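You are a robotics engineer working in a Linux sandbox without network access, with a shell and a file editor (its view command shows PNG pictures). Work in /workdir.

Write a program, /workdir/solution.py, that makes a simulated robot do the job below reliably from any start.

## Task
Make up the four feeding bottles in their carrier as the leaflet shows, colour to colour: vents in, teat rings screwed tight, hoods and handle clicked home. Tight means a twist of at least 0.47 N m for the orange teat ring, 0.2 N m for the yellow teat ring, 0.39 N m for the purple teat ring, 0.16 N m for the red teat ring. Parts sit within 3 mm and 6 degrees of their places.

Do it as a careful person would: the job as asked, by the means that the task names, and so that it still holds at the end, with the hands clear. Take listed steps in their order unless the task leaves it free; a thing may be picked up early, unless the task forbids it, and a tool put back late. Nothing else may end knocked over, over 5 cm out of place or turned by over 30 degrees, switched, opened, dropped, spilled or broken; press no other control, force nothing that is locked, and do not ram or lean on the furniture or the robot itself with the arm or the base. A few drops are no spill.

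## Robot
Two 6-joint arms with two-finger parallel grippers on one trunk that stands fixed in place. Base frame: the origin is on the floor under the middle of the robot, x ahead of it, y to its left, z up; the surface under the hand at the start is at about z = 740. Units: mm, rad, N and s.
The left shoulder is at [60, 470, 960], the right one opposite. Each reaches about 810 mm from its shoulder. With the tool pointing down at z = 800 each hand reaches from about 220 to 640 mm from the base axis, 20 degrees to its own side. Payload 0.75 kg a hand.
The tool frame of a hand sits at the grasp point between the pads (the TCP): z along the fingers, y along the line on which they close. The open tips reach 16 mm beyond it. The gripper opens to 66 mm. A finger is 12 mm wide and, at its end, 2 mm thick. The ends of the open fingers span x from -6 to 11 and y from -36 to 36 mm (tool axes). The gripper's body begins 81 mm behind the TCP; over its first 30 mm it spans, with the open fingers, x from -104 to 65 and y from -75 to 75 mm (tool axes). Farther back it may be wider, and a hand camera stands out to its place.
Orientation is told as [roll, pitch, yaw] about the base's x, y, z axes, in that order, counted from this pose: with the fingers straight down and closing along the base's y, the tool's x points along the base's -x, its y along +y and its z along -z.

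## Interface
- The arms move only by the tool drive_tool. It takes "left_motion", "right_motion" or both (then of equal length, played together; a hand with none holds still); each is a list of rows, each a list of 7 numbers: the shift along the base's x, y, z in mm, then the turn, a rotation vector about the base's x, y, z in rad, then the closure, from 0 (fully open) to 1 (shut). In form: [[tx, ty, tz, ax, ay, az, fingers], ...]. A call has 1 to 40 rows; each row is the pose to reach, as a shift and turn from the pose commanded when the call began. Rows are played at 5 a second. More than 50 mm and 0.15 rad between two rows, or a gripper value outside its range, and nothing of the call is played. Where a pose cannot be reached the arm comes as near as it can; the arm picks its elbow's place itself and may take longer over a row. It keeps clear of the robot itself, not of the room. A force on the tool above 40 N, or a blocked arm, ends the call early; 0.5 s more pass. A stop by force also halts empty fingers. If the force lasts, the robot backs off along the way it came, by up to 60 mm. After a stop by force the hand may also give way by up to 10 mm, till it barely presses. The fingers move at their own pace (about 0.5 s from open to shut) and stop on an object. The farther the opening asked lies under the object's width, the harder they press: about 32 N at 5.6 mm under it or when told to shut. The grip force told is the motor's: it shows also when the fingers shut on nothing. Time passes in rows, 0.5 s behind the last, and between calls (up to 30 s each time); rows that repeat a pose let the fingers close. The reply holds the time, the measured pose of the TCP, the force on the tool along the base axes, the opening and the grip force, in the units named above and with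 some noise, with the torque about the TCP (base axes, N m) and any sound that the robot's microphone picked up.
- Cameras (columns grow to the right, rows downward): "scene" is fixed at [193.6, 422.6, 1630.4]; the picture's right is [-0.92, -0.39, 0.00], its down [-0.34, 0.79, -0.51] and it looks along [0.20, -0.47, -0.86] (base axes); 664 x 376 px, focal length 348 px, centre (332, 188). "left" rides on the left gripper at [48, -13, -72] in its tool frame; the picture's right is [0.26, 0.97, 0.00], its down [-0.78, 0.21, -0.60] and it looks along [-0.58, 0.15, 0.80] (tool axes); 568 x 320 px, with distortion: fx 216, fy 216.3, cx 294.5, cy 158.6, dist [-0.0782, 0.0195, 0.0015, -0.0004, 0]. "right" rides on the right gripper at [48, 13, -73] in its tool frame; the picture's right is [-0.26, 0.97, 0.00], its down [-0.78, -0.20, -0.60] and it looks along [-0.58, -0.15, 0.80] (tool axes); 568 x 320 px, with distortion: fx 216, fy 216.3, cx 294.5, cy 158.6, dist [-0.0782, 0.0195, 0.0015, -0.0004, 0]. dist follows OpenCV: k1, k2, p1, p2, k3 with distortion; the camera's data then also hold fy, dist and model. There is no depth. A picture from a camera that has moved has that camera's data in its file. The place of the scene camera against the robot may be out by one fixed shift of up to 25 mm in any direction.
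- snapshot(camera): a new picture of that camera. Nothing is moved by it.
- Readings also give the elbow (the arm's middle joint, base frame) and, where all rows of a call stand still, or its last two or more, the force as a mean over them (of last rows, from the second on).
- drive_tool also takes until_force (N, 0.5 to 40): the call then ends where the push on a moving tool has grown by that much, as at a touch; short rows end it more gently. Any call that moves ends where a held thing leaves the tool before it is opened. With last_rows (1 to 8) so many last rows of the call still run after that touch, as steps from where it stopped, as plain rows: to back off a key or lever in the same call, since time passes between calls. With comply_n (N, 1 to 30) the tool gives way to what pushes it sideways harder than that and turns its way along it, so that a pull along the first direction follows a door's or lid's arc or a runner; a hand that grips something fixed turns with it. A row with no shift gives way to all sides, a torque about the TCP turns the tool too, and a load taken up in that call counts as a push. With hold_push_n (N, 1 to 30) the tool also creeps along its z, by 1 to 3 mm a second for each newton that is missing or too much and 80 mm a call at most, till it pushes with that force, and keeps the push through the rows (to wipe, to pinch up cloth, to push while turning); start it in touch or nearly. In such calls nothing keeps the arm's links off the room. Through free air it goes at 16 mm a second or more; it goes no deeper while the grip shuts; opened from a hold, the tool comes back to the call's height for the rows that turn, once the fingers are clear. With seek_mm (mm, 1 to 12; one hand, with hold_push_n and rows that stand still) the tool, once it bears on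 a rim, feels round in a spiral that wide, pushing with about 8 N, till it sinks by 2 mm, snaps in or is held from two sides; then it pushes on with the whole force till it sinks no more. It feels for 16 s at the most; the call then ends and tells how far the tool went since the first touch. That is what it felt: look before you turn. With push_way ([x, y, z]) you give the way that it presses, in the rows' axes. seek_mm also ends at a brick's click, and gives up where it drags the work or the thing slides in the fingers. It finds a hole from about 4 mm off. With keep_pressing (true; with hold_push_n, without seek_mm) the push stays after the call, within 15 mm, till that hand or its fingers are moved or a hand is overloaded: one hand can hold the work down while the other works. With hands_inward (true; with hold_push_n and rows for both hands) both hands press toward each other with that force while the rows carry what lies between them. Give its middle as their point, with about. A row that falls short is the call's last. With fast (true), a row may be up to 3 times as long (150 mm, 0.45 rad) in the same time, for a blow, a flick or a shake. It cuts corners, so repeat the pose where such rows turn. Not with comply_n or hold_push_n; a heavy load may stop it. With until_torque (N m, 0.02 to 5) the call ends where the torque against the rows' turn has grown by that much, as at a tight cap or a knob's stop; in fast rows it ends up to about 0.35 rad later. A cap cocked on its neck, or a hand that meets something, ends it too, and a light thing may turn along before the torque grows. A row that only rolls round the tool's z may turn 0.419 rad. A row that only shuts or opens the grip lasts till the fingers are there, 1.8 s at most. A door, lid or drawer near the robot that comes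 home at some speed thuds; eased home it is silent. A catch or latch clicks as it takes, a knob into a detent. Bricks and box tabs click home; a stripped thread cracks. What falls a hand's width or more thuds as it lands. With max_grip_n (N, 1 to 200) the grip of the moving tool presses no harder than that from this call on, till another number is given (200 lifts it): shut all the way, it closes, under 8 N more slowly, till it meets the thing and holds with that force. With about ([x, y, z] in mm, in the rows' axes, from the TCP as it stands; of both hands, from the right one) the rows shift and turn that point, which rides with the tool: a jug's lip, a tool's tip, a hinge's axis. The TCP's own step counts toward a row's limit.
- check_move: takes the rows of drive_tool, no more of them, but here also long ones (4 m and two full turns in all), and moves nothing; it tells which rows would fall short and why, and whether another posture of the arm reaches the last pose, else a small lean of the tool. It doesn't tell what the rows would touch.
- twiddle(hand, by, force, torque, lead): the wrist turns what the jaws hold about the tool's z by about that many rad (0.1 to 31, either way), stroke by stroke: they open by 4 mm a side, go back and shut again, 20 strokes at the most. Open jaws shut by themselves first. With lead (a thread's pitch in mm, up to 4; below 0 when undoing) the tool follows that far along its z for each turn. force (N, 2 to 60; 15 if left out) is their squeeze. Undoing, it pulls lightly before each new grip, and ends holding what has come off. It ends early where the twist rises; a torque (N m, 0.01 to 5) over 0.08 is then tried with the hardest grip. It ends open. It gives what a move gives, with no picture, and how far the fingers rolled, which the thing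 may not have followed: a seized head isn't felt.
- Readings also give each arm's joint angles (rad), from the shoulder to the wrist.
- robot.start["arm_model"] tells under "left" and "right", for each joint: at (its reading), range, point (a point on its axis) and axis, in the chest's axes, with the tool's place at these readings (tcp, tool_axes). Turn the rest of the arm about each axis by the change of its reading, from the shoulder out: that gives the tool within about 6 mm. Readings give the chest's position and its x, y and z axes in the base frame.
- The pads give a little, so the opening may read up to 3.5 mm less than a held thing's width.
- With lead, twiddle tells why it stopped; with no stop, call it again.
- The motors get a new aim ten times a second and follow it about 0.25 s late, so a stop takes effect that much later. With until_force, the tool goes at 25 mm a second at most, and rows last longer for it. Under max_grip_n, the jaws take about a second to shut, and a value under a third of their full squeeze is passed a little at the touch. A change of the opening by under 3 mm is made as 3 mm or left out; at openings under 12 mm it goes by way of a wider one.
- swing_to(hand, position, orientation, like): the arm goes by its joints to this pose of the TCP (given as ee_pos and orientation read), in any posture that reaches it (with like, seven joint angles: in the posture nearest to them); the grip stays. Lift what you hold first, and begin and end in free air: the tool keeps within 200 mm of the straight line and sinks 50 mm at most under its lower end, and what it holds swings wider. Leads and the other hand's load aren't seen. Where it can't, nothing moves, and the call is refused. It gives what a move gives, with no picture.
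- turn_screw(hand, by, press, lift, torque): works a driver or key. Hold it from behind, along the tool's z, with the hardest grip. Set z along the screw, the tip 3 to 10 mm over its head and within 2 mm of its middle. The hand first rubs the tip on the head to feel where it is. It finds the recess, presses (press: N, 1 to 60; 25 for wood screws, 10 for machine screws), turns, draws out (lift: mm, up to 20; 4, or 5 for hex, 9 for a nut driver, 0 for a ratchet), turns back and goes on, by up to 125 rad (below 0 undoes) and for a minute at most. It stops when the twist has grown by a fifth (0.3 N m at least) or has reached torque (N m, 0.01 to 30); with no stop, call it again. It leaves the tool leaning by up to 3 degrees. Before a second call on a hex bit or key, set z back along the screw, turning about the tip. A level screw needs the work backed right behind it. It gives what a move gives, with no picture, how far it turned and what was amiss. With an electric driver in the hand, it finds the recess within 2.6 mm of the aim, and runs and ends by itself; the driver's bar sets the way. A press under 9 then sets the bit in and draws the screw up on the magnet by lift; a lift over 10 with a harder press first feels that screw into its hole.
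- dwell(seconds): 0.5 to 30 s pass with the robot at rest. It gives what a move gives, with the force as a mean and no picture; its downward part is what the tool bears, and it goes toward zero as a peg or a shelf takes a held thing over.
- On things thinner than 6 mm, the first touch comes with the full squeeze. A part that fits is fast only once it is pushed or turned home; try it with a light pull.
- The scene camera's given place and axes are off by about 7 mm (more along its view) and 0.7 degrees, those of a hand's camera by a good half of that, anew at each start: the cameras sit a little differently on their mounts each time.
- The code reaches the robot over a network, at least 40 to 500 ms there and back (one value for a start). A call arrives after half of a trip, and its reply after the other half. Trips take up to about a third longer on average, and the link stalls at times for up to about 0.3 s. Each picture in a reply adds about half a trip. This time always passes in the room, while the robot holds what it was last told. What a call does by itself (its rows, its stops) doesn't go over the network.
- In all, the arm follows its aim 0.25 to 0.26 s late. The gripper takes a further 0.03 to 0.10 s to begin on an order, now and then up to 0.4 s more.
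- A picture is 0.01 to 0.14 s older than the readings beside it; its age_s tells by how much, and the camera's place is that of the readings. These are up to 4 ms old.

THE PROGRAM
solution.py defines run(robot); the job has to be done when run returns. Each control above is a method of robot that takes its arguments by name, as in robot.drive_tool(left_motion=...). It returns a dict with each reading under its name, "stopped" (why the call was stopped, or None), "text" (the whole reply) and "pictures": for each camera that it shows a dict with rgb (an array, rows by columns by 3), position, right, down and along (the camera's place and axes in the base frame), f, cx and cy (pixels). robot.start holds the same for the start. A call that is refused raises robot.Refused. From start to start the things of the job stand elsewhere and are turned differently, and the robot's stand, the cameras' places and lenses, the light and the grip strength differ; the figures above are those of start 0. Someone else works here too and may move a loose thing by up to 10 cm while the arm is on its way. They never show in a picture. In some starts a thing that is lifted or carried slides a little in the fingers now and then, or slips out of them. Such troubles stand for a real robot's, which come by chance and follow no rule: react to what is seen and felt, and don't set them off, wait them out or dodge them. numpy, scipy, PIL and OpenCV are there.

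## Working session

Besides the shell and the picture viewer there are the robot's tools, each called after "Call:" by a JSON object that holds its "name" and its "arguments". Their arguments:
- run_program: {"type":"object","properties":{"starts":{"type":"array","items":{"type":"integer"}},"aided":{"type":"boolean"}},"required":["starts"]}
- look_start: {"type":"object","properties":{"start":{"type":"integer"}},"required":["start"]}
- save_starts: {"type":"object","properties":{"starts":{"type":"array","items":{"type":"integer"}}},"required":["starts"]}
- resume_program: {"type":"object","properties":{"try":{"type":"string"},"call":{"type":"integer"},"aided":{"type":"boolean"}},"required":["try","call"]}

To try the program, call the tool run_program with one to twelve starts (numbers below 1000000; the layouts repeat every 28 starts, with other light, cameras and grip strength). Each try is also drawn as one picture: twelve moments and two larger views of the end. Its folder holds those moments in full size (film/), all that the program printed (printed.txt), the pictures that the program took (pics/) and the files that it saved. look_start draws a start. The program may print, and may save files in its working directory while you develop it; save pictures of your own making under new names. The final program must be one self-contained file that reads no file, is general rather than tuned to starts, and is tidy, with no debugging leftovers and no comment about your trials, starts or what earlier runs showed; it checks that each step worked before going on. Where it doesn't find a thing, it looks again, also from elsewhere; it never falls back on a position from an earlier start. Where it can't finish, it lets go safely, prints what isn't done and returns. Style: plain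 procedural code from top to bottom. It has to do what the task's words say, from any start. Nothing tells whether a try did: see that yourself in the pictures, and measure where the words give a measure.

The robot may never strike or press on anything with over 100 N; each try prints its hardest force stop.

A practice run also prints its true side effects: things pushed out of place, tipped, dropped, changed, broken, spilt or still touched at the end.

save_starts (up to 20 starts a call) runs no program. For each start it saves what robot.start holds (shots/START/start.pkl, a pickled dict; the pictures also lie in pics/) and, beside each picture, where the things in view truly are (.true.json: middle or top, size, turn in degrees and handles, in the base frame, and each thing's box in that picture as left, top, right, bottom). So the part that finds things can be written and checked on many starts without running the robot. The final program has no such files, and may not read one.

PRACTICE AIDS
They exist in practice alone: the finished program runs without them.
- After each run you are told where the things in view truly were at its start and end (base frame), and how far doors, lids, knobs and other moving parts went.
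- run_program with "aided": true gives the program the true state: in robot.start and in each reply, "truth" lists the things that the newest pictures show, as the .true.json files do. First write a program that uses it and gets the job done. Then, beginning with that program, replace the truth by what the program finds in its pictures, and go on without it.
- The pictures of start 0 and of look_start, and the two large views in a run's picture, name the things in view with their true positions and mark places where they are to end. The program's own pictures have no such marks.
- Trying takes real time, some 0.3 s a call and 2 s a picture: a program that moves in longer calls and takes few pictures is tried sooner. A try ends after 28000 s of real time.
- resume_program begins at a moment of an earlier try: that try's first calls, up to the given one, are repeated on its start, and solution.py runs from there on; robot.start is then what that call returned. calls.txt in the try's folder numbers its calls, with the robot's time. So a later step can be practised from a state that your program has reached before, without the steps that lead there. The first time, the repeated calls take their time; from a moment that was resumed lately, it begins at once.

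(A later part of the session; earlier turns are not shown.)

```bash
cd /workdir; cat dev/p3_vision.py
```

```text
# ---------------------------------------------------------------- pictures

STRIDE = 2
WOOD = np.array([0.6, 0.482, 0.348])
# Outline of the open finger nearer to the camera and of the farther one: (x, distance from the pad, z) in tool axes.
FINGER_LINES = ([(14.04, 14.27, -12), (8.41, 1.98, 16.33), (8.41, 0.31, 16.33), (-1.56, 0.31, 16.33), (-18.35, 4.9, -30)],
                [(13.94, 13.41, -12), (8.35, 0.86, 16.17), (8.35, -0.77, 16.17), (-1.46, -0.77, 16.17), (-18.53, 4.14, -30)])
FINGER_HULL = np.array([(8.6, 2, 16.4), (8.6, 0, 16.4), (-1.8, 0, 16.4), (-1.8, 2, 16.4), (14, 14, -12), (14, 0, -12),
                        (20, 21, -28), (23, 5, -45), (24, 27, -45), (-24, 5, -45), (-24, 27, -45), (22, 30, -62), (-24, 30, -62)])


def project(view, Y):
    """Pixels of points that are given in the camera's axes."""
    k1, k2, p1, p2 = view['dist'][:4]
    z = np.maximum(Y[..., 2], 1.0)
    x, y = Y[..., 0] / z, Y[..., 1] / z
    r2 = np.minimum(x * x + y * y, 4.0)
    g = 1 + k1 * r2 + k2 * r2 * r2
    return np.stack([view['f'] * (x * g + 2 * p1 * x * y + p2 * (r2 + 2 * x * x)) + view['cx'],
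                     view['fy'] * (y * g + p1 * (r2 + 2 * y * y) + 2 * p2 * x * y) + view['cy']], -1)


def rays(view, uv):
    k1, k2, p1, p2 = view['dist'][:4]
    x = xd = (uv[..., 0] - view['cx']) / view['f']
    y = yd = (uv[..., 1] - view['cy']) / view['fy']
    for _ in range(7):
        r2 = x * x + y * y
        g = 1 + k1 * r2 + k2 * r2 * r2
        x, y = (xd - 2 * p1 * x * y - p2 * (r2 + 2 * x * x)) / g, (yd - p1 * (r2 + 2 * y * y) - 2 * p2 * x * y) / g
    d = np.stack([x, y, np.ones_like(x)], -1)
    return d / np.linalg.norm(d, axis=-1, keepdims=True)


def camera(view):
    return true_camera(view['hand'], view['q'])


def pixels(view, X):
    return project(view, apply(inverse(camera(view)), X))


def on_level(view, uv, z):
    C = camera(view)
    d = C[:3, :3] @ rays(view, np.asarray(uv, float))
    return C[:3, 3] + d * (z - C[2, 3]) / min(d[2], -0.05)


def balanced(hand, rgb):
    """The picture with colour cast and brightness set by the wooden top."""
    image = rgb.astype(np.float32) / 255
    h, s, v = cv2.split(cv2.cvtColor(cv2.GaussianBlur(image, (0, 0), 1.0), cv2.COLOR_RGB2HSV))
    wood = image[(h > 24) & (h < 42) & (s > 0.25) & (s < 0.56) & (v > 0.2)]
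    if len(wood) > 8000 or 'gain' not in S[hand]:
        tone = np.median(wood / wood[:, :1], 0) * np.median(wood[:, 0]) if len(wood) else WOOD
        S[hand]['gain'] = (WOOD / tone).astype(np.float32)
    return image * S[hand]['gain']


def shade_maps(image):
    """For each shade, how well each pixel shows it; and the black pixels, which belong to the robot."""
    h, s, v = cv2.split(cv2.cvtColor(cv2.GaussianBlur(image, (0, 0), 0.6), cv2.COLOR_RGB2HSV))
    h = (h + 40) % 360 - 40
    maps = [ramp(h, -25, -15) * ramp(h, 17, 11) * ramp(s, 0.25, 0.4),
            ramp(h, 11, 17) * ramp(h, 40, 34) * ramp(s + 0.018 * (32 - np.minimum(h, 32)), 0.5, 0.6),
            ramp(h, 39, 45) * ramp(h, 80, 68) * ramp(s, 0.32, 0.48),
            ramp(h, 222, 238) * ramp(h, 315, 295) * ramp(s, 0.17, 0.3),
            ramp(h, 186, 194) * ramp(h, 222, 214) * ramp(s, 0.4, 0.55),
            ramp(s, 0.2, 0.12) * ramp(v, 0.3, 0.4),
            ramp(h, 110, 130) * ramp(h, 195, 182) * ramp(s, 0.12, 0.2)]
    return np.array(maps, np.float32) * ramp(v, 0.1, 0.16), (v < 0.12) | ((v < 0.25) & (s < 0.22))


def finger_mask(view):
    mask = np.zeros(view['image'].shape[:2], np.uint8)
    to_camera = inverse(nudged(S[view['hand']]['mount'], S[view['hand']]['error'][12:18]))
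    for side in (-1, 1):
        Y = apply(to_camera, (FINGER_HULL + (0, view['opening'] / 2, 0)) * (1, side, 1))
        hull = cv2.convexHull((Y[:, :2] / np.maximum(Y[:, 2:], 4)).astype(np.float32))[:, 0]
        rim = np.concatenate([np.linspace(a, b, 24) for a, b in zip(hull, np.roll(hull, -1, 0))])
        cv2.fillPoly(mask, [np.int32(np.round(project(view, np.c_[rim, np.ones(len(rim))] * 100)))], 1)
    return cv2.dilate(mask, np.ones((3, 3), np.uint8)) > 0


def shrink(image):
    return cv2.blur(image.astype(np.float32), (3, 3))[::STRIDE, ::STRIDE]


def make_view(hand, picture):
    arm = S[hand]
    view = {key: picture[key] for key in ('f', 'fy', 'cx', 'cy', 'dist')}
    arm['q'] = backward(hand, picture_pose(picture) @ inverse(arm['mount']), arm['q'][4])
    view.update(hand=hand, q=arm['q'], opening=arm['opening'], image=balanced(hand, picture['rgb']))
    view['maps'], black = shade_maps(view['image'])
    view['hidden'] = (black | finger_mask(view)).astype(np.float32)
    view['small'] = np.array([shrink(m) for m in view['maps']])
    view['open'] = (shrink(view['hidden']) < 0.3).astype(np.float32)
    if 'rays' not in arm:
        rows, columns = np.mgrid[:black.shape[0]:STRIDE, :black.shape[1]:STRIDE]
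        arm['rays'] = rays(view, np.dstack([columns, rows]).astype(float))
    return view


# ---------------------------------------------------------------- what a picture should show

def bodies_of(some):
    return [(thing, part, where(thing) @ part['place']) for thing in some for part in thing['pieces']]


def cast(bodies, origin, directions):
    """For each ray: the distance to the first body that it meets, the shade there, and that body's number."""
    depth = np.full(len(directions), 1e9)
    shade, owner = np.full((2, len(directions)), -1)
    for number, (_, part, T) in enumerate(bodies):
        profile = part['profile']
        low, high = profile[:, 1].min(), profile[:, 1].max()
        w = apply(T, (0, 0, (low + high) / 2)) - origin
        along = directions @ w
        near = np.nonzero((w @ w - along * np.abs(along)) < profile[:, 0].max() ** 2 + (high - low) ** 2 / 4 + 1)[0]
        if not len(near):
            continue
        o, d = (origin - T[:3, 3]) @ T[:3, :3], directions[near] @ T[:3, :3]
        r0, z0 = profile[:-1, :1], profile[:-1, 1:]
        dr, dz = np.diff(profile, axis=0).T[:, :, None]
        dz = np.where(np.abs(dz) < 0.02, 0.02, dz)
        slope = dr / dz
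        radius = r0 + slope * (o[2] - z0)
        a = d[:, 0] ** 2 + d[:, 1] ** 2 - (slope * d[:, 2]) ** 2 + 1e-12
        b = o[0] * d[:, 0] + o[1] * d[:, 1] - radius * slope * d[:, 2]
        square = b * b - a * (o[0] ** 2 + o[1] ** 2 - radius ** 2)
        t = (np.array([-1, 1])[:, None, None] * np.sqrt(np.maximum(square, 0)) - b) / a
        share = (o[2] + t * d[:, 2] - z0) / dz
        t = np.where((square > 0) & (share >= 0) & (share <= 1) & (t > 0), t, 1e9).min(0)
        first = t.min(0) < depth[near]
        depth[near[first]] = t.min(0)[first]
        shade[near[first]] = part['shades'][t.argmin(0)[first]]
        owner[near[first]] = number
    return depth, shade, owner


def outline_points(part, eye, focal):
    """Points and tangents along the corners and the flanks of a piece, as seen from eye in the piece's axes."""
    profile = part['profile']
    scale = focal / norm(eye - (0, 0, profile[:, 1].mean())) / 3.0
    distance, azimuth = np.hypot(eye[0], eye[1]) + 1e-9, np.arctan2(eye[1], eye[0])
    points, tangents = [np.zeros((0, 3))], [np.zeros((0, 3))]
    for r, z in profile[list(part['sharp'])]:
        if r > 1:
            n = int(np.clip(2 * np.pi * r * scale, 12, 90))
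            a = azimuth + (np.arange(n) + 0.5) * 2 * np.pi / n
            points.append(np.c_[r * np.cos(a), r * np.sin(a), np.full(n, z)])
            tangents.append(np.c_[-np.sin(a), np.cos(a), np.zeros(n)])
    for k in range(len(profile) - 1):
        (r, z), (dr, dz) = profile[k], profile[k + 1] - profile[k]
        if k in part['sharp'] and k + 1 in part['sharp'] and abs(dz) > 0.1:
            cosine = (r + dr / dz * (eye[2] - z)) / distance
            if abs(cosine) < 1:
                n = int(max(1, np.hypot(dr, dz) * scale * distance / norm(eye)))
                for side in (-1, 1):
                    out = heading(azimuth + side * np.arccos(cosine))
                    points.append(out * r + UP * z + (np.arange(n)[:, None] + 0.5) / n * (out * dr + UP * dz))
                    tangents.append(np.tile(unit(out * dr + UP * dz), (n, 1)))
    return np.concatenate(points), np.concatenate(tangents)


def sample(image, uv, outside=0.0):
    return map_coordinates(image, [uv[..., 1], uv[..., 0]], order=1, cval=outside)


def expected_edges(view, wanted):
    """For each wanted thing: the points of its outline that should be seen, with outward normals and inner shades."""
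    C = camera(view)
    to_camera = inverse(C)
    bodies = bodies_of(S['things'])
    found = []
    for number, (thing, part, T) in enumerate(bodies):
        if not among(thing, wanted):
            continue
        points, tangents = outline_points(part, apply(inverse(T), C[:3, 3]), view['f'])
        Y = apply(to_camera @ T, points)
        uv = project(view, Y)
        along = project(view, apply(to_camera @ T, points + 0.01 * tangents)) - uv
        normal = along[:, ::-1] * (1, -1) / (np.linalg.norm(along, axis=1, keepdims=True) + 1e-12)
        keep = (Y[:, 2] > 0.4 * np.linalg.norm(Y, axis=1)) & (sample(view['hidden'], uv, 1.0) < 0.5)
        found.append(np.c_[apply(part['place'], points), uv, normal, np.linalg.norm(Y, axis=1), np.full(len(Y), number)][keep])
    found = np.concatenate(found + [np.zeros((0, 9))])
    points, uv, normal, distance, number = found[:, :3], found[:, 3:5], found[:, 5:7], found[:, 7], found[:, 8].astype(int)
    probes = np.concatenate([uv + step * normal for step in (0.15, -0.15, 1.8, -1.8)])
    depth, shade, owner = (a.reshape(4, -1) for a in cast(bodies, C[:3, 3], rays(view, probes) @ C[:3, :3].T))
    own = (owner[:2] == number) & (shade[:2] < SHADES.index('green')) & (np.abs(depth[:2] - distance) < 6)
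    keep = (own[0] != own[1]) & (shade[0] != shade[1]) & (shade[0] == shade[2]) & (shade[1] == shade[3])
    keep &= depth[:2].min(0) > distance - 6
    normal = np.where(own[0][:, None], -normal, normal)
    inner = np.where(own[0], shade[0], shade[1])
    edges = []
    for thing in wanted:
        mine = keep & np.isin(number, [k for k, body in enumerate(bodies) if body[0] is thing])
        if mine.sum() >= 4:
            edges.append((thing, points[mine], normal[mine], inner[mine]))
    return edges


def find_edges(view, uv, normal, inner, reach):
    """Searches along the normals for the pixel where the inner shade ends; also tells which were found and open to view."""
    steps = np.arange(-reach - 3, reach + 3.01, 0.5)
    line = uv[:, None] + steps[None, :, None] * normal[:, None]
    colour = np.stack([sample(view['image'][..., k], line) for k in range(3)], -1)
    shade = map_coordinates(view['maps'], [np.repeat(inner[:, None], len(steps), 1), line[..., 1], line[..., 0]], order=1)
    hidden = sample(view['hidden'], line, 1.0)
    k, row = np.arange(6, len(steps) - 6), np.arange(len(uv))
    step = colour[:, k - 1] - colour[:, k + 1]
    score = np.linalg.norm(step - 0.6 * step.mean(-1, keepdims=True), axis=-1) * np.exp(-0.5 * (steps[k] / reach) ** 2)
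    score *= np.maximum(shade[:, k - 3] + shade[:, k - 4] - shade[:, k + 3] - shade[:, k + 5], 0) / 2
    best = k[score.argmax(1)]
    inside, outside = colour[row, best - 3], colour[row, best + 3]
    axis = inside - outside - 0.6 * (inside - outside).mean(-1, keepdims=True)
    share = np.stack([((colour[row, best + j] - outside) * axis).sum(-1) for j in range(-3, 4)], 1)
    share = np.clip(share / (((inside - outside) * axis).sum(-1, keepdims=True) + 1e-9), 0, 1)
    offset = steps[best] - 1.75 + 0.5 * share.sum(1)
    free = np.max([hidden[row, best + j] for j in (-4, 0, 4, 6)], 0) < 0.3
    return uv + offset[:, None] * normal, free & (score.max(1) > 0.008), free


def match_mask(view, mask, shade, reach, ignore=None):
    """Slides a predicted patch over the picture. Gives the best overlap, its shift in pixels and the share in view."""
    pad = int(reach / STRIDE) + 1
    rim = 3
    hull = np.zeros((np.ptp(rows) + 2 * rim + 1, np.ptp(columns) + 2 * rim + 1), np.uint8)
    inside = np.zeros(hull.shape, np.float32)
    inside[rows - rows.min() + rim, columns - columns.min() + rim] = 1
    cv2.fillConvexPoly(hull, cv2.convexHull(np.argwhere(inside)[:, ::-1].astype(np.int32)), 1)
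    around = cv2.dilate(hull, cv2.getStructuringElement(cv2.MORPH_ELLIPSE, (2 * rim + 1,) * 2)) - inside
    if ignore is not None:
        around *= 1 - np.pad(ignore, rim)[rows.min():rows.max() + 2 * rim + 1, columns.min():columns.max() + 2 * rim + 1]
    window = np.s_[rows.min():rows.max() + 2 * (rim + pad) + 1, columns.min():columns.max() + 2 * (rim + pad) + 1]
    visible = np.pad(view['open'], rim + pad)[window]
    shown = np.pad(view['small'][shade], rim + pad)[window] * visible
    hit, spill, area = (cv2.matchTemplate(a, b.astype(np.float32), cv2.TM_CCORR)
                        for a, b in ((shown, inside), (shown, around), (visible, inside)))
    score = hit / (area + spill + 0.05 * len(rows) + 2)
    away = np.hypot(*np.mgrid[-pad:pad + 1, -pad:pad + 1]) / pad
    row, column = np.unravel_index((score - 0.05 * away ** 2).argmax(), score.shape)
    return score[row, column], np.array([column - pad, row - pad]) * float(STRIDE), area[row, column] / len(rows)


# ---------------------------------------------------------------- the filter

def normal_rows(view, C, X, normal, origin):
    """How far points move along their normals in the picture for a twist of their thing about origin."""
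    Y = apply(inverse(C), X)
    uv = project(view, Y)
    slope = np.stack([((project(view, Y + step) - uv) * normal).sum(1) / 0.01 for step in np.eye(3) * 0.01], 1) @ C[:3, :3].T
    return uv, np.c_[slope, np.cross(X - origin, slope) * CRAD]


def relative_jacobian(thing, C, camera_jacobian):
    return thing_jacobian(thing) - lever(where(thing)[:3, 3] - C[:3, 3]) @ camera_jacobian


def correct(view, sights, saved, change, spread, floor):
    """One robust step of the filter. A sight is (thing, points in its axes, normals, pixels where they were found)."""
    P = S['P']
    floor = np.diag(np.square([floor] * 3 + [2 * floor] * 3))
    camera_jacobian = arm_jacobian(true_camera, view['hand'], view['q'])
    links = [relative_jacobian(sight[0], camera(view), camera_jacobian) for sight in sights]
    for width in (3 * spread, 1.5 * spread, spread):
        C = camera(view)
        H, g = np.zeros(P.shape), np.zeros(len(P))
        for (thing, points, normal, found), link in zip(sights, links):
            T = where(thing)
            uv, J = normal_rows(view, C, apply(T, points), normal, T[:3, 3])
            residual = ((uv - found) * normal).sum(1)
            weight = 1 / (spread ** 2 + residual ** 2 * (spread / width) ** 2)
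            information = J.T @ (J * weight[:, None])
            cap = np.linalg.inv(np.eye(6) + information @ floor)
            H += link.T @ cap @ information @ link
            g += link.T @ cap @ J.T @ (weight * residual)
        posterior = np.linalg.solve(np.eye(len(P)) + P @ H, P)
        change = posterior @ (H @ change - g)
        set_state(saved, change)
    return change, (posterior + posterior.T) / 2


def render(view, bodies):
    """On the small grid: the points that the rays meet, the shades there and the numbers of the bodies."""
    C, grid = camera(view), S[view['hand']]['rays']
    directions = grid.reshape(-1, 3) @ C[:3, :3].T
    depth, shades, owner = cast(bodies, C[:3, 3], directions)
    return (C[:3, 3] + directions * depth[:, None]).reshape(grid.shape), shades.reshape(grid.shape[:2]), owner.reshape(grid.shape[:2])


def coarse_sights(view, wanted):
    """Finds each piece's patch of colour near where it is expected; marks the things that should be in plain view."""
    C = camera(view)
    bodies = bodies_of(S['things'])
    points, shades, owner = render(view, bodies)
    camera_jacobian = arm_jacobian(true_camera, view['hand'], view['q'])
    sights = []
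    for number, (thing, part, T) in enumerate(bodies):
        shade = part['shades'].min()
        mask = (owner == number) & (shades == shade)
        area = (mask * view['open']).sum()
        if not among(thing, wanted) or shade > SHADES.index('blue') or area < 12:
            continue
        X = points[mask].mean(0)
        uv, J = normal_rows(view, C, np.array([X, X]), np.eye(2), where(thing)[:3, 3])
        J = J @ relative_jacobian(thing, C, camera_jacobian)
        reach = np.clip(3 * np.sqrt(np.linalg.eigvalsh(J @ S['P'] @ J.T).max()), 6, 90)
        others = cv2.dilate(((shades == shade) & (owner != number)).astype(np.uint8), np.ones((3, 3), np.uint8))
        score, shift, share = match_mask(view, mask, shade, reach, others)
        if score > 0.35 and share > 0.3:
            sights.append((thing, apply(inverse(where(thing)), [X, X]), np.eye(2), uv + shift))
        central = angle(X - C[:3, 3], C[:3, 2]) < 0.85 and sample(1 - view['hidden'], uv[:1])[0] > 0.5
        central &= thing['on'] is not None or unit(X - C[:3, 3])[2] < -0.3
        thing['shown'] |= central and area > max(30, 0.5 * mask.sum())
    return sights


def forget_posture(view):
    """What was learnt about the arm's error near its last posture fades as the arm moves."""
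    arm = S[view['hand']]
    kept = 0.0 if arm['looked'] is None else 0.95 * np.exp(-norm(view['q'] - arm['looked']) / 0.6)
    local = slice(ARM_STATE[view['hand']].start + 18, ARM_STATE[view['hand']].stop)
    arm['error'][18:] *= kept
    S['P'][local, :] *= kept
    S['P'][:, local] *= kept
    S['P'][local, local] += np.diag(ARM_SIGMA[18:] ** 2) * (1 - kept ** 2)
    arm['looked'] = view['q']


def absorb(view, wanted):
    """Fits things to a picture. A thing's support is then the share of its open outline that was found."""
    for thing in wanted:
        thing['support'], thing['shown'] = 0.0, False
    saved, change, posterior = save_state(), np.zeros(len(S['P'])), S['P']
    coarse = coarse_sights(view, wanted)
    if not coarse:
        return
    change, _ = correct(view, coarse, saved, change, 3.0, 1.0)
    wanted = [t for t in wanted if any(sight[0] is t for sight in coarse)]
    for reach in (7, 4, 3, 2):
        if reach in (7, 3):
            edges = expected_edges(view, wanted)
        sights = []
        for thing, points, normal, inner in edges:
            uv = pixels(view, apply(where(thing), points))
            found, good, free = find_edges(view, uv, normal, inner, reach)
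            close = good & (np.linalg.norm(found - uv, axis=1) < 1.0)
            thing['support'] = close.sum() / (free.sum() + 3)
            if good.sum() >= 4 and (reach > 3 or thing['support'] > 0.3):
                sights.append((thing, points[good], normal[good], found[good]))
        change, posterior = correct(view, sights, saved, change, 0.3 * reach, 0.25)
    S['P'] = posterior


def calibrate_mount(view):
    """Finds where the camera truly sits on the hand from the outline of the open fingers."""
    arm = S[view['hand']]
    points, tangents = [], []
    for side in (-1, 1):
        line = np.array(FINGER_LINES[0 if side * arm['mount'][1, 3] > 0 else 1]) + (0, view['opening'] / 2, 0)
        line = line * (1, side, 1)
        for k, shares in ((0, np.linspace(0, 0.9, 14)), (2, np.linspace(0.25, 0.75, 4)), (3, np.linspace(0.08, 1, 16))):
            points.append(line[k] + shares[:, None] * (line[k + 1] - line[k]))
            tangents.append(np.tile(-side * unit(line[k + 1] - line[k]), (len(shares), 1)))
    points, tangents = np.concatenate(points), np.concatenate(tangents)
    bright = cv2.GaussianBlur(view['image'].max(-1), (0, 0), 0.6)
    state = slice(ARM_STATE[view['hand']].start + 12, ARM_STATE[view['hand']].start + 18)
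    P, before, change = S['P'], save_state(), np.zeros(len(S['P']))
    for reach in (22, 16, 10, 6, 4, 2, 2):
        C = nudged(arm['mount'], arm['error'][12:18])
        uv = project(view, apply(inverse(C), points))
        along = project(view, apply(inverse(C), points + 0.01 * tangents)) - uv
        normal = along[:, ::-1] * (1, -1) / np.linalg.norm(along, axis=1, keepdims=True)
        steps = np.arange(-reach - 3, reach + 3.01, 0.5)
        line = sample(bright, uv[:, None] + steps[None, :, None] * normal[:, None])
        k, row = np.arange(6, len(steps) - 6), np.arange(len(uv))
        score = (line[:, k + 1] - line[:, k - 1]) / (0.06 + line[:, k - 4]) * np.exp(-0.5 * (steps[k] / reach) ** 2)
        best = k[score.argmax(1)]
        dark, light = line[row, best - 4], line[row, best + 5]
        share = np.stack([(light - line[row, best + j]) / (light - dark + 1e-6) for j in range(-4, 6)], 1)
        offset = steps[best] - 2.25 + 0.5 * np.clip(share, 0, 1).sum(1)
        weight = (light - dark > 0.1) / (0.1 * reach ** 2 + offset ** 2)
        J = np.zeros((len(uv), len(P)))
        J[:, state] = -normal_rows(view, C, points, normal, C[:3, 3])[1]
        H = J.T @ (J * weight[:, None])
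        posterior = np.linalg.solve(np.eye(len(P)) + P @ H, P)
        change = posterior @ (H @ change + J.T @ (weight * offset))
        set_state(before, change)
    if np.mean((light - dark > 0.1) & (np.abs(offset) < 0.7)) < 0.6:
        set_state(before, 0 * change)
        return False
    S['P'] = (posterior + posterior.T) / 2
    return True
```

```bash
cd /workdir; for r in 012 013 014 015 016 017 018; do echo == $r; ls runs/${r}_start25 | tr '\n' ' '; grep -c . runs/${r}_start25/printed.txt; done; grep -n -i "torque\|T=" runs/017_start25/printed.txt | tail -40 | cut -c1-220; cat shots/25/pics/000_scene.true.json | head -c 1800
```

```text
== 012
calls.txt film film.png log.pkl pics printed.txt solution.py 27
== 013
calls.txt ck_snug.pkl ck_tight.pkl film film.png log.pkl pics printed.txt solution.py 38
== 014
calls.txt ck_hoodon.pkl ck_hoodover.pkl film film.png log.pkl pics printed.txt solution.py 56
== 015
calls.txt film film.png pics printed.txt solution.py 23
== 016
calls.txt carve.pkl film film.png pics printed.txt solution.py 3
== 017
calls.txt carve.pkl film film.png pics printed.txt solution.py 6
== 018
calls.txt carve.pkl film film.png pics printed.txt solution.py 6
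{"time_s": 0.0, "things": [{"name": "bottle carrier", "centre": [428.0, -18.0, 758.0], "size": [176.0, 176.0, 36.0], "yaw": -82.0, "tilt": 0, "foot_top_z": [740.0, 776.0], "box": [299, 150, 385, 216]}, {"name": "orange banded bottle", "centre": [481.0, 211.0, 800.0], "size": [52.0, 50.0, 112.0], "yaw": -97.0, "tilt": 0, "foot_top_z": [744.0, 856.0], "box": [342, 85, 362, 130]}, {"name": "vent tube", "centre": [413.0, 363.0, 755.0], "size": [36.0, 36.0, 74.0], "yaw": 44.0, "tilt": 80, "foot_top_z": [728.0, 782.0], "box": [311, 90, 335, 102]}, {"name": "yellow banded bottle", "centre": [498.0, 342.0, 800.0], "size": [52.0, 50.0, 112.0], "yaw": -97.0, "tilt": 0, "foot_top_z": [744.0, 856.0], "box": [343, 61, 361, 102]}, {"name": "vent tube", "centre": [404.0, 318.0, 755.0], "size": [36.0, 36.0, 74.0], "yaw": -90.0, "tilt": 79, "foot_top_z": [724.0, 787.0], "box": [306, 93, 333, 107]}, {"name": "purple banded bottle", "centre": [473.0, 146.0, 800.0], "size": [52.0, 50.0, 112.0], "yaw": -97.0, "tilt": 0, "foot_top_z": [744.0, 856.0], "box": [341, 98, 363, 145]}, {"name": "vent tube", "centre": [337.0, 211.0, 755.0], "size": [36.0, 36.0, 74.0], "yaw": 165.0, "tilt": 80, "foot_top_z": [724.0, 786.0], "box": [292, 110, 304, 136]}, {"name": "red banded bottle", "centre": [489.0, 277.0, 800.0], "size": [52.0, 50.0, 112.0], "yaw": -97.0, "tilt": 0, "foot_top_z": [744.0, 856.0], "box": [342, 73, 362, 116]}, {"name": "vent tube", "centre": [368.0, 159.0, 781.0], "size": [36.0, 36.0, 74.0], "yaw": 83.0, "tilt": 0, "foot_top_z": [744.0, 818.0], "box": [302, 111, 316, 128]}, {"name": "orange teat ring", "centre": [345.0, -269.0, 772.0], "size": [49.0, 48.0, 57.0], "yaw": 90.0, "tilt": 0, "foot_top_z": [744.0, 801.0], "box": [296, 257, 323, 289]}, {"name": "orange hood", "centre": [428.
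```

```bash
cd /workdir; cut -c1-200 runs/013_start25/printed.txt; echo; cut -c1-200 runs/014_start25/printed.txt | head -60; tail -60 runs/013_start25/solution.py | cut -c1-220
```

```text
    truth purple teat ring [386.0, 20.0, 879.0] yaw -4.0 tilt 1 [850.0, 908.0]
     settle [-1.7  0.8  5.6  0.9  0.3 -0. ] -> [ 1.3  1.7  2.   0.6 -0.7 -0.6]
     settle [ 1.3  1.7  2.   0.6 -0.7 -0.6] -> [-0.9  1.   2.   0.   0.3 -0.4]
[134] shut t=164.1 p=[386.6  19.3 869.3] yaw=-159 F=[-2.6, -3.14, 0.08] T=[0.1, 0.02, 0.08] op=46.4 gf=32.9 
q5 -2.10 lag 0.015 z 868.8 [-0.59, 0.26, 0.17] [0.12, -0.04, -0.08] [3.9, 7.0, 6.8] 
q5 -1.60 lag 0.007 z 868.6 [-0.05, 0.07, 0.12] [0.02, -0.03, -0.01] [-4.9, -9.4, -0.8] 
q5 -1.10 lag 0.009 z 868.4 [-0.54, 0.75, 0.13] [-0.07, -0.52, -0.04] [3.2, 4.1, 7.0] 
q5 -0.60 lag 0.005 z 868.1 [0.02, 0.33, 0.14] [-0.07, -0.27, -0.11] [-7.6, -10.3, -0.7] 
q5 -0.10 lag 0.006 z 867.6 [-0.1, 0.42, 0.1] [-0.12, -0.21, -0.11] [3.0, 5.3, 5.8] 
q5 0.40 lag 0.009 z 867.7 [0.08, 0.09, 0.12] [0.0, -0.04, -0.04] [-6.1, -6.9, 0.2] 
q5 0.90 lag 0.014 z 867.3 [-0.25, 0.12, 0.1] [0.15, -0.05, -0.09] [2.9, 7.9, 5.6] 
q5 1.40 lag 0.014 z 866.8 [-0.3, 0.04, 0.1] [0.2, -0.12, 0.0] [5.4, 7.5, 5.2] 
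q5 1.89 lag 0.017 z 866.4 [-0.26, 0.04, 0.14] [0.19, -0.12, -0.01] [4.7, 9.6, 4.7] 
q5 2.40 lag 0.013 z 866.1 [0.04, -0.12, 0.13] [0.31, -0.07, -0.03] [1.2, 3.6, 1.2] 
    truth purple teat ring [385.0, 21.0, 875.0] yaw 70.0 tilt 1 [846.0, 904.0]
     settle [ 0.7 -3.5 -6.1 -1.2  0.7  0. ] -> [-1.4  0.9  2.7 -0.2  0.  -0.7]
     settle [-1.4  0.9  2.7 -0.2  0.  -0.7] -> [-1.7 -1.9  2.  -0.9  0.5 -0.5]
[151] shut t=187.1 p=[386.3  20.9 863.5] yaw=-159 F=[1.66, 0.8, 0.58] T=[-0.02, 0.15, 0.06] op=46.6 gf=32.6 
q5 -2.10 lag 0.015 z 863.1 [-0.11, -0.09, 0.12] [0.25, 0.15, -0.04] [1.4, 0.6, 1.2] 
q5 -1.59 lag 0.009 z 863.1 [-0.17, 0.02, 0.11] [0.11, -0.03, -0.08] [-2.2, -4.6, -0.2] 
q5 -1.11 lag 0.023 z 862.8 [-0.28, 0.36, 0.59] [-0.13, -0.22, -0.48] [2.4, 3.1, 6.5] 
    truth purple banded bottle [385.0, 21.0, 802.0] yaw -78.0 tilt 1 [746.0, 859.0]
    truth purple teat ring [386.0, 22.0, 874.0] yaw -15.0 tilt 1 [845.0, 903.0]
checkpoint snug 155
[156] q5 -1.028 lag 0.025 L [0.11, -0.07, -0.61] t=192.2 p=[384.4  20.  862.7] yaw=112 F=[4.2, 2.7, 4.0] T=[-0.24, 0.24, 0.75] op=46.6 gf=32.9 
    truth purple banded bottle [384.0, 23.0, 802.0] yaw -82.0 tilt 1 [746.0, 859.0]
    truth purple teat ring [384.0, 24.0, 874.0] yaw -19.0 tilt 1 [845.0, 903.0]
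[158] q5 -0.953 lag 0.030 L [-0.1, 0.0, -0.7] t=193.5 p=[384.   20.  863.1] yaw=108 F=[-3.4, -6.5, 0.1] T=[-0.13, 0.08, 0.84] op=46.6 gf=33.0 
[159] q5 -0.870 lag 0.027 L [-0.17, -0.11, -0.76] t=194.5 p=[383.8  20.3 863. ] yaw=103 F=[1.3, -0.2, 0.6] T=[-0.19, 0.19, 0.83] op=46.6 gf=32.9 
[160] q5 -0.783 lag 0.020 L [-0.08, -0.15, -0.5] t=195.5 p=[383.2  21.9 862.7] yaw=98 F=[2.8, 3.5, 1.4] T=[-0.29, 0.24, 0.64] op=46.4 gf=32.5 
    truth purple banded bottle [384.0, 24.0, 802.0] yaw -86.0 tilt 1 [746.0, 859.0]
    truth purple teat ring [384.0, 25.0, 874.0] yaw -32.0 tilt 1 [845.0, 903.0]
[162] q5 -0.707 lag 0.024 L [0.09, -0.03, -0.49] t=196.8 p=[380.7  22.4 863.2] yaw=94 F=[-7.6, -12.0, -0.7] T=[-0.07, 0.02, 0.56] op=46.4 gf=33.3 
[163] q5 -0.628 lag 0.025 L [-0.04, -0.06, -0.56] t=197.8 p=[380.   23.9 863.3] yaw=90 F=[-5.0, -8.1, -0.3] T=[-0.04, 0.02, 0.59] op=46.4 gf=32.9 
[164] q5 -0.561 lag 0.038 L [-0.14, -0.03, -0.9] t=198.8 p=[378.9  24.8 863.3] yaw=86 F=[-0.4, -0.8, 0.1] T=[-0.07, 0.11, 0.98] op=46.6 gf=32.9 
    truth purple banded bottle [380.0, 26.0, 803.0] yaw -96.0 tilt 1 [746.0, 859.0]
    truth purple teat ring [380.0, 28.0, 875.0] yaw -42.0 tilt 1 [845.0, 904.0]
checkpoint tight 165

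q [ 1.   1.   0.2  0.   1.8 -0.5] [378.2  19.2 745.5] [378.7  18.9 844.5]
[ 0.5  0.2  1.6  0.   1.3 -1.1]
     settle [   0.4   -0.8 -139.7   -0.1    1.    -0.7] -> [-12.8  -7.2 -24.8  -3.3   7.6  -1.3]
     settle [-12.8  -7.2 -24.8  -3.3   7.6  -1.3] -> [-11.6  -7.1 -24.8  -2.6   7.   -1.2]
     settle [-11.6  -7.1 -24.8  -2.6   7.   -1.2] -> [-11.   -8.  -24.6  -2.6   6.8  -1.2]
     settle [-11.   -8.  -24.6  -2.6   6.8  -1.2] -> [-11.3  -8.7 -25.4  -3.1   7.   -1.7]
    truth orange hood [428.0, -401.0, 768.0] yaw 90.0 tilt 0 [744.0, 792.0]
    truth yellow hood [429.0, -335.0, 768.0] yaw 90.0 tilt 0 [744.0, 792.0]
    truth purple hood [429.0, -269.0, 768.0] yaw 90.0 tilt 0 [744.0, 792.0]
     settle [-27.5 -17.5 -87.8  -7.1  15.4  -1.9] -> [-35.4 -22.1 -86.   -9.1  18.9  -2.9]
     settle [-35.4 -22.1 -86.   -9.1  18.9  -2.9] -> [-38.3 -24.1 -85.4  -9.7  20.3  -3.1]
     settle [-38.3 -24.1 -85.4  -9.7  20.3  -3.1] -> [-40.7 -25.3 -84.9  -9.8  21.1  -3.7]
     settle [-40.7 -25.3 -84.9  -9.8  21.1  -3.7] -> [-41.7 -26.2 -84.6 -10.1  21.8  -3.9]
[184] hood t=229.0 p=[ 471.2 -240.4  853. ] yaw=92 F=[0.03, -0.51, 2.64] T=[0.0, -0.09, -0.14] op=0.0 gf=26.2  stops so far: 6, the hardest at 45 N
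[[-1.  -0.1 -0.1 36.8]
 [-0.1  1.  -0.2 66.8]
 [ 0.1 -0.2 -1.  93.3]
 [ 0.   0.   0.   1. ]]
     settle [ 59.9   9.2  66.6  -3.8 -24.   -0. ] -> [20.5 31.5 16.9  0.2 -1.   0.1]
     settle [20.5 31.5 16.9  0.2 -1.   0.1] -> [20.6 33.5 27.7  3.3 -2.4  0.6]
     settle [20.6 33.5 27.7  3.3 -2.4  0.6] -> [21.3 32.9 26.7  3.4 -2.4 -0.3]
     settle [21.3 32.9 26.7  3.4 -2.4 -0.3] -> [20.8 31.7 23.   1.9 -1.3 -0.6]
     settle [18.1 23.6 26.2  4.2 -3.9  0.1] -> [16.7 24.3 25.7  4.5 -3.   0.4]
     settle [16.7 24.3 25.7  4.5 -3.   0.4] -> [16.4 25.4 26.2  5.1 -3.2  0. ]
     settle [16.4 25.4 26.2  5.1 -3.2  0. ] -> [16.  23.4 24.6  3.8 -3.  -0.2]
     settle [16.  23.4 24.6  3.8 -3.  -0.2] -> [14.9 23.8 21.6  3.2 -2.2  0.2]
    truth purple banded bottle [379.0, 25.0, 802.0] yaw -95.0 tilt 0 [746.0, 858.0]
    truth purple teat ring [379.0, 25.0, 874.0] yaw -41.0 tilt 0 [845.0, 902.0]
    truth purple hood [453.0, -265.0, 768.0] yaw 92.0 tilt 0 [744.0, 792.0]
checkpoint hoodover 201
[202] down 4 107.1 t=252.4 p=[415.6  -4.2 960.8] yaw=58 F=[4.3, 6.2, 0.0] T=[-0.07, 0.02, 0.02] op=0.0 gf=25.7  stops so far: 6, the hardest at 45 N
[203] down 8 102.0 t=253.6 p=[416.1  -4.  955.6] yaw=58 F=[6.4, 8.4, 0.1] T=[-0.13, 0.02, 0.04] op=0.0 gf=25.9  stops so far: 6, the hardest at 45 N
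[204] down 12 98.5 t=254.7 p=[416.1  -4.4 952.2] yaw=58 F=[5.4, 7.8, 1.0] T=[-0.11, 0.0, 0.06] op=0.0 gf=25.7  stops so far: 6, the hardest at 45 N
    truth purple hood [453.0, -265.0, 768.0] yaw 92.0 tilt 0 [744.0, 792.0]
[206] down 16 93.9 t=256.3 p=[416.2  -4.3 947.5] yaw=58 F=[6.6, 9.6, 0.9] T=[-0.12, 0.02, 0.05] op=0.0 gf=25.4  stops so far: 6, the hardest at 45 N
[207] down 20 90.0 t=257.6 p=[416.   -4.7 943.6] yaw=58 F=[6.4, 11.2, 0.3] T=[-0.09, 0.03, 0.05] op=0.0 gf=25.9  stops so far: 6, the hardest at 45 N
[208] down 24 85.4 t=258.7 p=[415.8  -5.6 939. ] yaw=58 F=[6.8, 11.2, 1.3] T=[-0.06, 0.02, 0.03] op=0.0 gf=25.5  stops so far: 6, the hardest at 45 N
    truth purple hood [453.0, -265.0, 768.0] yaw 92.0 tilt 0 [744.0, 792.0]
[210] down 28 82.5 t=260.3 p=[416.4  -5.2 936.2] yaw=58 F=[7.5, 9.9, 1.3] T=[-0.1, -0.01, 0.03] op=0.0 gf=25.7  stops so far: 6, the hardest at 45 N
[211] down 32 77.9 t=261.5 p=[416.3  -5.  931.6] yaw=58 F=[7.6, 11.0, 0.8] T=[-0.07, -0.01, 0.04] op=0.0 gf=25.7  stops so far: 6, the hardest at 45 N
[212] down 36 73.7 t=262.6 p=[416.6  -5.3 927.5] yaw=58 F=[6.9, 10.6, 1.4] T=[-0.08, 0.01, 0.05] op=0.0 gf=25.9  stops so far: 6, the hardest at 45 N
    truth purple hood [453.0, -265.0, 768.0] yaw 92.0 tilt 0 [744.0, 792.0]
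[214] down 40 69.1 t=264.2 p=[416.2  -5.6 922.8] yaw=58 F=[7.3, 11.1, 0.9] T=[-0.1, 0.03, 0.04] op=0.0 gf=25.8  stops so far: 6, the hardest at 45 N
[215] down 44 66.7 t=265.4 p=[416.3  -5.9 920.5] yaw=58 F=[3.9, 5.3, 0.3] T=[-0.03, -0.01, 0.05] op=0.0 gf=25.7  stops so far: 6, the hardest at 45 N
[216] down 48 62.4 t=266.5 p=[416.4  -5.6 916.2] yaw=58 F=[6.3, 9.8, 0.5] T=[-0.1, -0.01, 0.03] op=0.0 gf=25.4  stops so far: 6, the hardest at 45 N
    truth purple hood [453.0, -265.0, 768.0] yaw 92.0 tilt 0 [744.0, 792.0]
[218] down 52 58.3 t=268.1 p=[416.3  -5.5 912.1] yaw=58 F=[6.4, 10.2, 0.3] T=[-0.12, 0.02, 0.05] op=0.0 gf=25.9  stops so far: 6, the hardest at 45 N
[219] down 56 54.0 t=269.2 p=[416.   -6.1 907.8] yaw=58 F=[6.5, 10.7, 0.8] T=[-0.08, 0.02, 0.06] op=0.0 gf=25.3  stops so far: 6, the hardest at 45 N
[220] down 60 49.7 t=270.4 p=[416.   -6.5 903.4] yaw=58 F=[7.0, 10.3, -0.2] T=[-0.13, 0.0, 0.08] op=0.0 gf=26.1  stops so far: 6, the hardest at 45 N
    truth purple hood [453.0, -265.0, 768.0] yaw 92.0 tilt 0 [744.0, 792.0]
[222] down 64 47.5 t=271.9 p=[416.   -6.4 901.3] yaw=58 F=[5.9, 8.9, -0.1] T=[-0.07, 0.01, 0.07] op=0.0 gf=25.7  stops so far: 6, the hardest at 45 N
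[223] down 68 41.8 t=273.1 p=[415.8  -6.7 895.5] yaw=58 F=[7.8, 10.0, 0.0] T=[-0.06, 0.05, 0.06] op=0.0 gf=25.5  stops so far: 6, the hardest at 45 N
    truth purple banded bottle [379.0, 25.0, 802.0] yaw -95.0 tilt 0 [746.0, 858.0]
    truth purple teat ring [379.0, 25.0, 874.0] yaw -41.0 tilt 0 [845.0, 902.0]
    truth purple hood [453.0, -265.0, 768.0] yaw 92.0 tilt 0 [744.0, 792.0]
checkpoint hoodon 225
# ---- dev only
import pickle, time, os
np.set_printoptions(precision=1,suppress=True,linewidth=190)
class Spy:
    def __init__(s,r): s.r=r; s.start=r.start; s.Refused=r.Refused; s.n=0; s.log=[]; s.last=r.start
    def __getattr__(s,name):
        def f(**k):
            r=getattr(s.r,name)(**k); s.n+=1
            if 'left_ee_pos' in r: s.last=r
            s.log.append((s.n,name,k,r)); 
            if r.get('truth'): s.truth=r['truth']
            return r
        return f
def brief(h,tag=''):
    r=S['reply']; T=tool(h)
    extra=[l for l in r['text'].split('\n') if l and not l.startswith(('left_','right_','chest','time_s','left joints','right joints'))]
    print(f"[{S['robot'].n}] {tag} t={r['time_s']} p={T[:3,3]} yaw={np.degrees(np.arctan2(-T[0,1],T[1,1])):.0f} F={r.get(h+'_mean force',r[h+'_ft_force'])} T={r[h+'_torque']} op={r[h+'_opening']} gf={r[h+'_grip_force']}"
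def checkpoint(name):
    pickle.dump(({k:v for k,v in S.items() if k!='robot'},S['robot'].n),open(f'ck_{name}.pkl','wb')); print('checkpoint',name,S['robot'].n)
def restore(robot,path):
    d,n=pickle.load(open(path,'rb')); S.clear(); S.update(d); S['robot']=robot; robot.n=n
    if 'left_ee_pos' in robot.start: take_readings(robot.start)
def savelog(robot): pickle.dump(dict(log=robot.log,start=robot.start),open('log.pkl','wb'))
def from_truth(T,sig=10):
    d={t['name']:np.array(t['centre'],float) for t in T}; T=list(T)
    if 'red hood' not in d and 'purple hood' in d: T.append(dict(name='red hood',centre=d['purple hood']+(d['purple teat ring']-d['yellow teat ring'])/3,tilt=0,yaw=0))
    for t in T:
        n=t['name']; c=n.split()[0]; xy=t['centre'][:2]
        k='carrier' if 'carrier' in n else 'bottle' if 'banded' in n else 'ring' if 'ring' in n else 'hood' if 'hood' in n else 'vent' if 'vent' in n else None
        if k is None or t['tilt']>3: continue
        th=add_thing(k,c,frame((*xy,TABLE if k=='carrier' else TRAY),rot_z(np.radians(t['yaw']))),standing(sig,10)); th['truth']=np.array(t['centre'])
def tell(*names):
    r=S['robot'].snapshot(camera='scene')
    for t in r.get('truth') or []:
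        if any(n in t['name'] for n in names): print('    truth',t['name'],t['centre'],'yaw',t['yaw'],'tilt',t['tilt'],t['foot_top_z'])
def outward(hand,p): d=np.array(p)-S[hand]['shoulder']; return np.arctan2(d[1],d[0])
def hold(thing,hand): put(thing,hand,where(thing),np.array([2,2,2,4,4,4.]))
def roll(h,by,step=.35,dz=0):
    n=int(np.ceil(abs(by)/step)); c=command(h); T=forward(h,c)
    return drive(h,[backward(h,frame(T[:3,3]-UP*dz*j/n,T[:3,:3]@rot_z(by*j/n)),c) for j in range(1,n+1)])
def run(robot):
    robot=Spy(robot); restore(robot,'/workdir/runs/010_start25/ck_turned.pkl')
    try:
        L,R='left','right'; b=the('bottle','purple'); r=the('ring','purple'); v=the('vent')
        for stroke in range(3):
            set_grip(R,62); tell('purple t')
            p=np.array([t['centre'] for t in robot.truth if 'purple t' in t['name']][0],float)
            T=tool(R); move(R,frame(p-UP*8,swing(T[:3,2],-UP)@T[:3,:3])); roll(R,-2.6-S[R]['q'][5]); T=tool(R)
            settle(R,frame(p-UP*8,swing(T[:3,2],-UP)@T[:3,:3]),1.,2); set_grip(R,0); brief(R,'shut')
            for k in range(10):
                roll(R,.5,.25,.3); rp=S['reply']; print('q5 %.2f lag %.3f z %.1f'%(S[R]['q'][5],S[R]['lag'][5],tool(R)[2,3]),rp['right_torque'],rp['left_torque'],rp['right_ft_force'],rp['stopped'] or '')
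                if S[R]['lag'][5]>.03 or abs(rp['right_torque'][2])>.3: break
            else: continue
            break
        tell('purple t','purple b'); checkpoint('snug')
        for k in range(7):
            roll(R,.08); brief(R,'q5 %.3f lag %.3f L %s'%(S[R]['q'][5],S[R]['lag'][5],S['reply']['left_torque']))
            if k%3==0: tell('purple t','purple b')
        checkpoint('tight')
    finally: savelog(robot)
```

```bash
cd /workdir; grep -n "left the\|thud\|slid" runs/*/log.txt runs/*/printed.txt | cut -c1-330; for r in 019_0 019_22 020_0 020_22 020_25 024_3 024_25 023_3 022_3 021_3; do d=runs/${r/_/_start}; echo $r picks $(grep -c " pick " $d/log.txt) fails $(grep -c FAILED $d/log.txt) $(tail -1 $d/log.txt | cut -c1-20); done
```

```text
runs/020_start22/log.txt:463:[585 692]   !! heard: thud, thud
runs/020_start22/log.txt:464:[586 693]   !! left hand out of reach, approached as far as the arm can: row 1 (row 1: the arm would meet the robot's body; short by 26.0 mm and 0.14 rad) heard: thud
runs/007_start25/printed.txt:8:[24] up t=28.7 p=[475.2 143.7 907. ] yaw=-34 F=[2.9, -1.7, 0.6] T=[0.04, 0.05, 0.02] op=0.0 gf=26.2 stopped in row 4 (left hand): the held thing left the tool; the commanded pose is now the measured one stopped in row 4 (left hand): the held thing left the tool; the commanded pose is now the measur
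019_0 picks fails
019_22 picks fails
020_0 picks 8 fails 21 [933 1403] fit_vent
020_22 picks 10 fails 21 [1168 1231] fit_vent
020_25 picks 8 fails 14 [679 978] look r 0
024_3 picks 7 fails 7 [203 236] rest left
024_25 picks 5 fails 6 [264 383] pick rig
023_3 picks fails
022_3 picks fails
021_3 picks 10 fails 6 [125 154] pick lefgrep: runs/019_start0/log.txt: No such file or directory
grep: runs/019_start0/log.txt: No such file or directory
tail: cannot open 'runs/019_start0/log.txt' for reading: No such file or directory
grep: runs/019_start22/log.txt: No such file or directory
grep: runs/019_start22/log.txt: No such file or directory
tail: cannot open 'runs/019_start22/log.txt' for reading: No such file or directory
grep: runs/023_start3/log.txt: No such file or directory
grep: runs/023_start3/log.txt: No such file or directory
tail: cannot open 'runs/023_start3/log.txt' for reading: No such file or directory
grep: runs/022_start3/log.txt: No such file or directory
grep: runs/022_start3/log.txt: No such file or directory
tail: cannot open 'runs/022_start3/log.txt' for reading: No such file or directory
```

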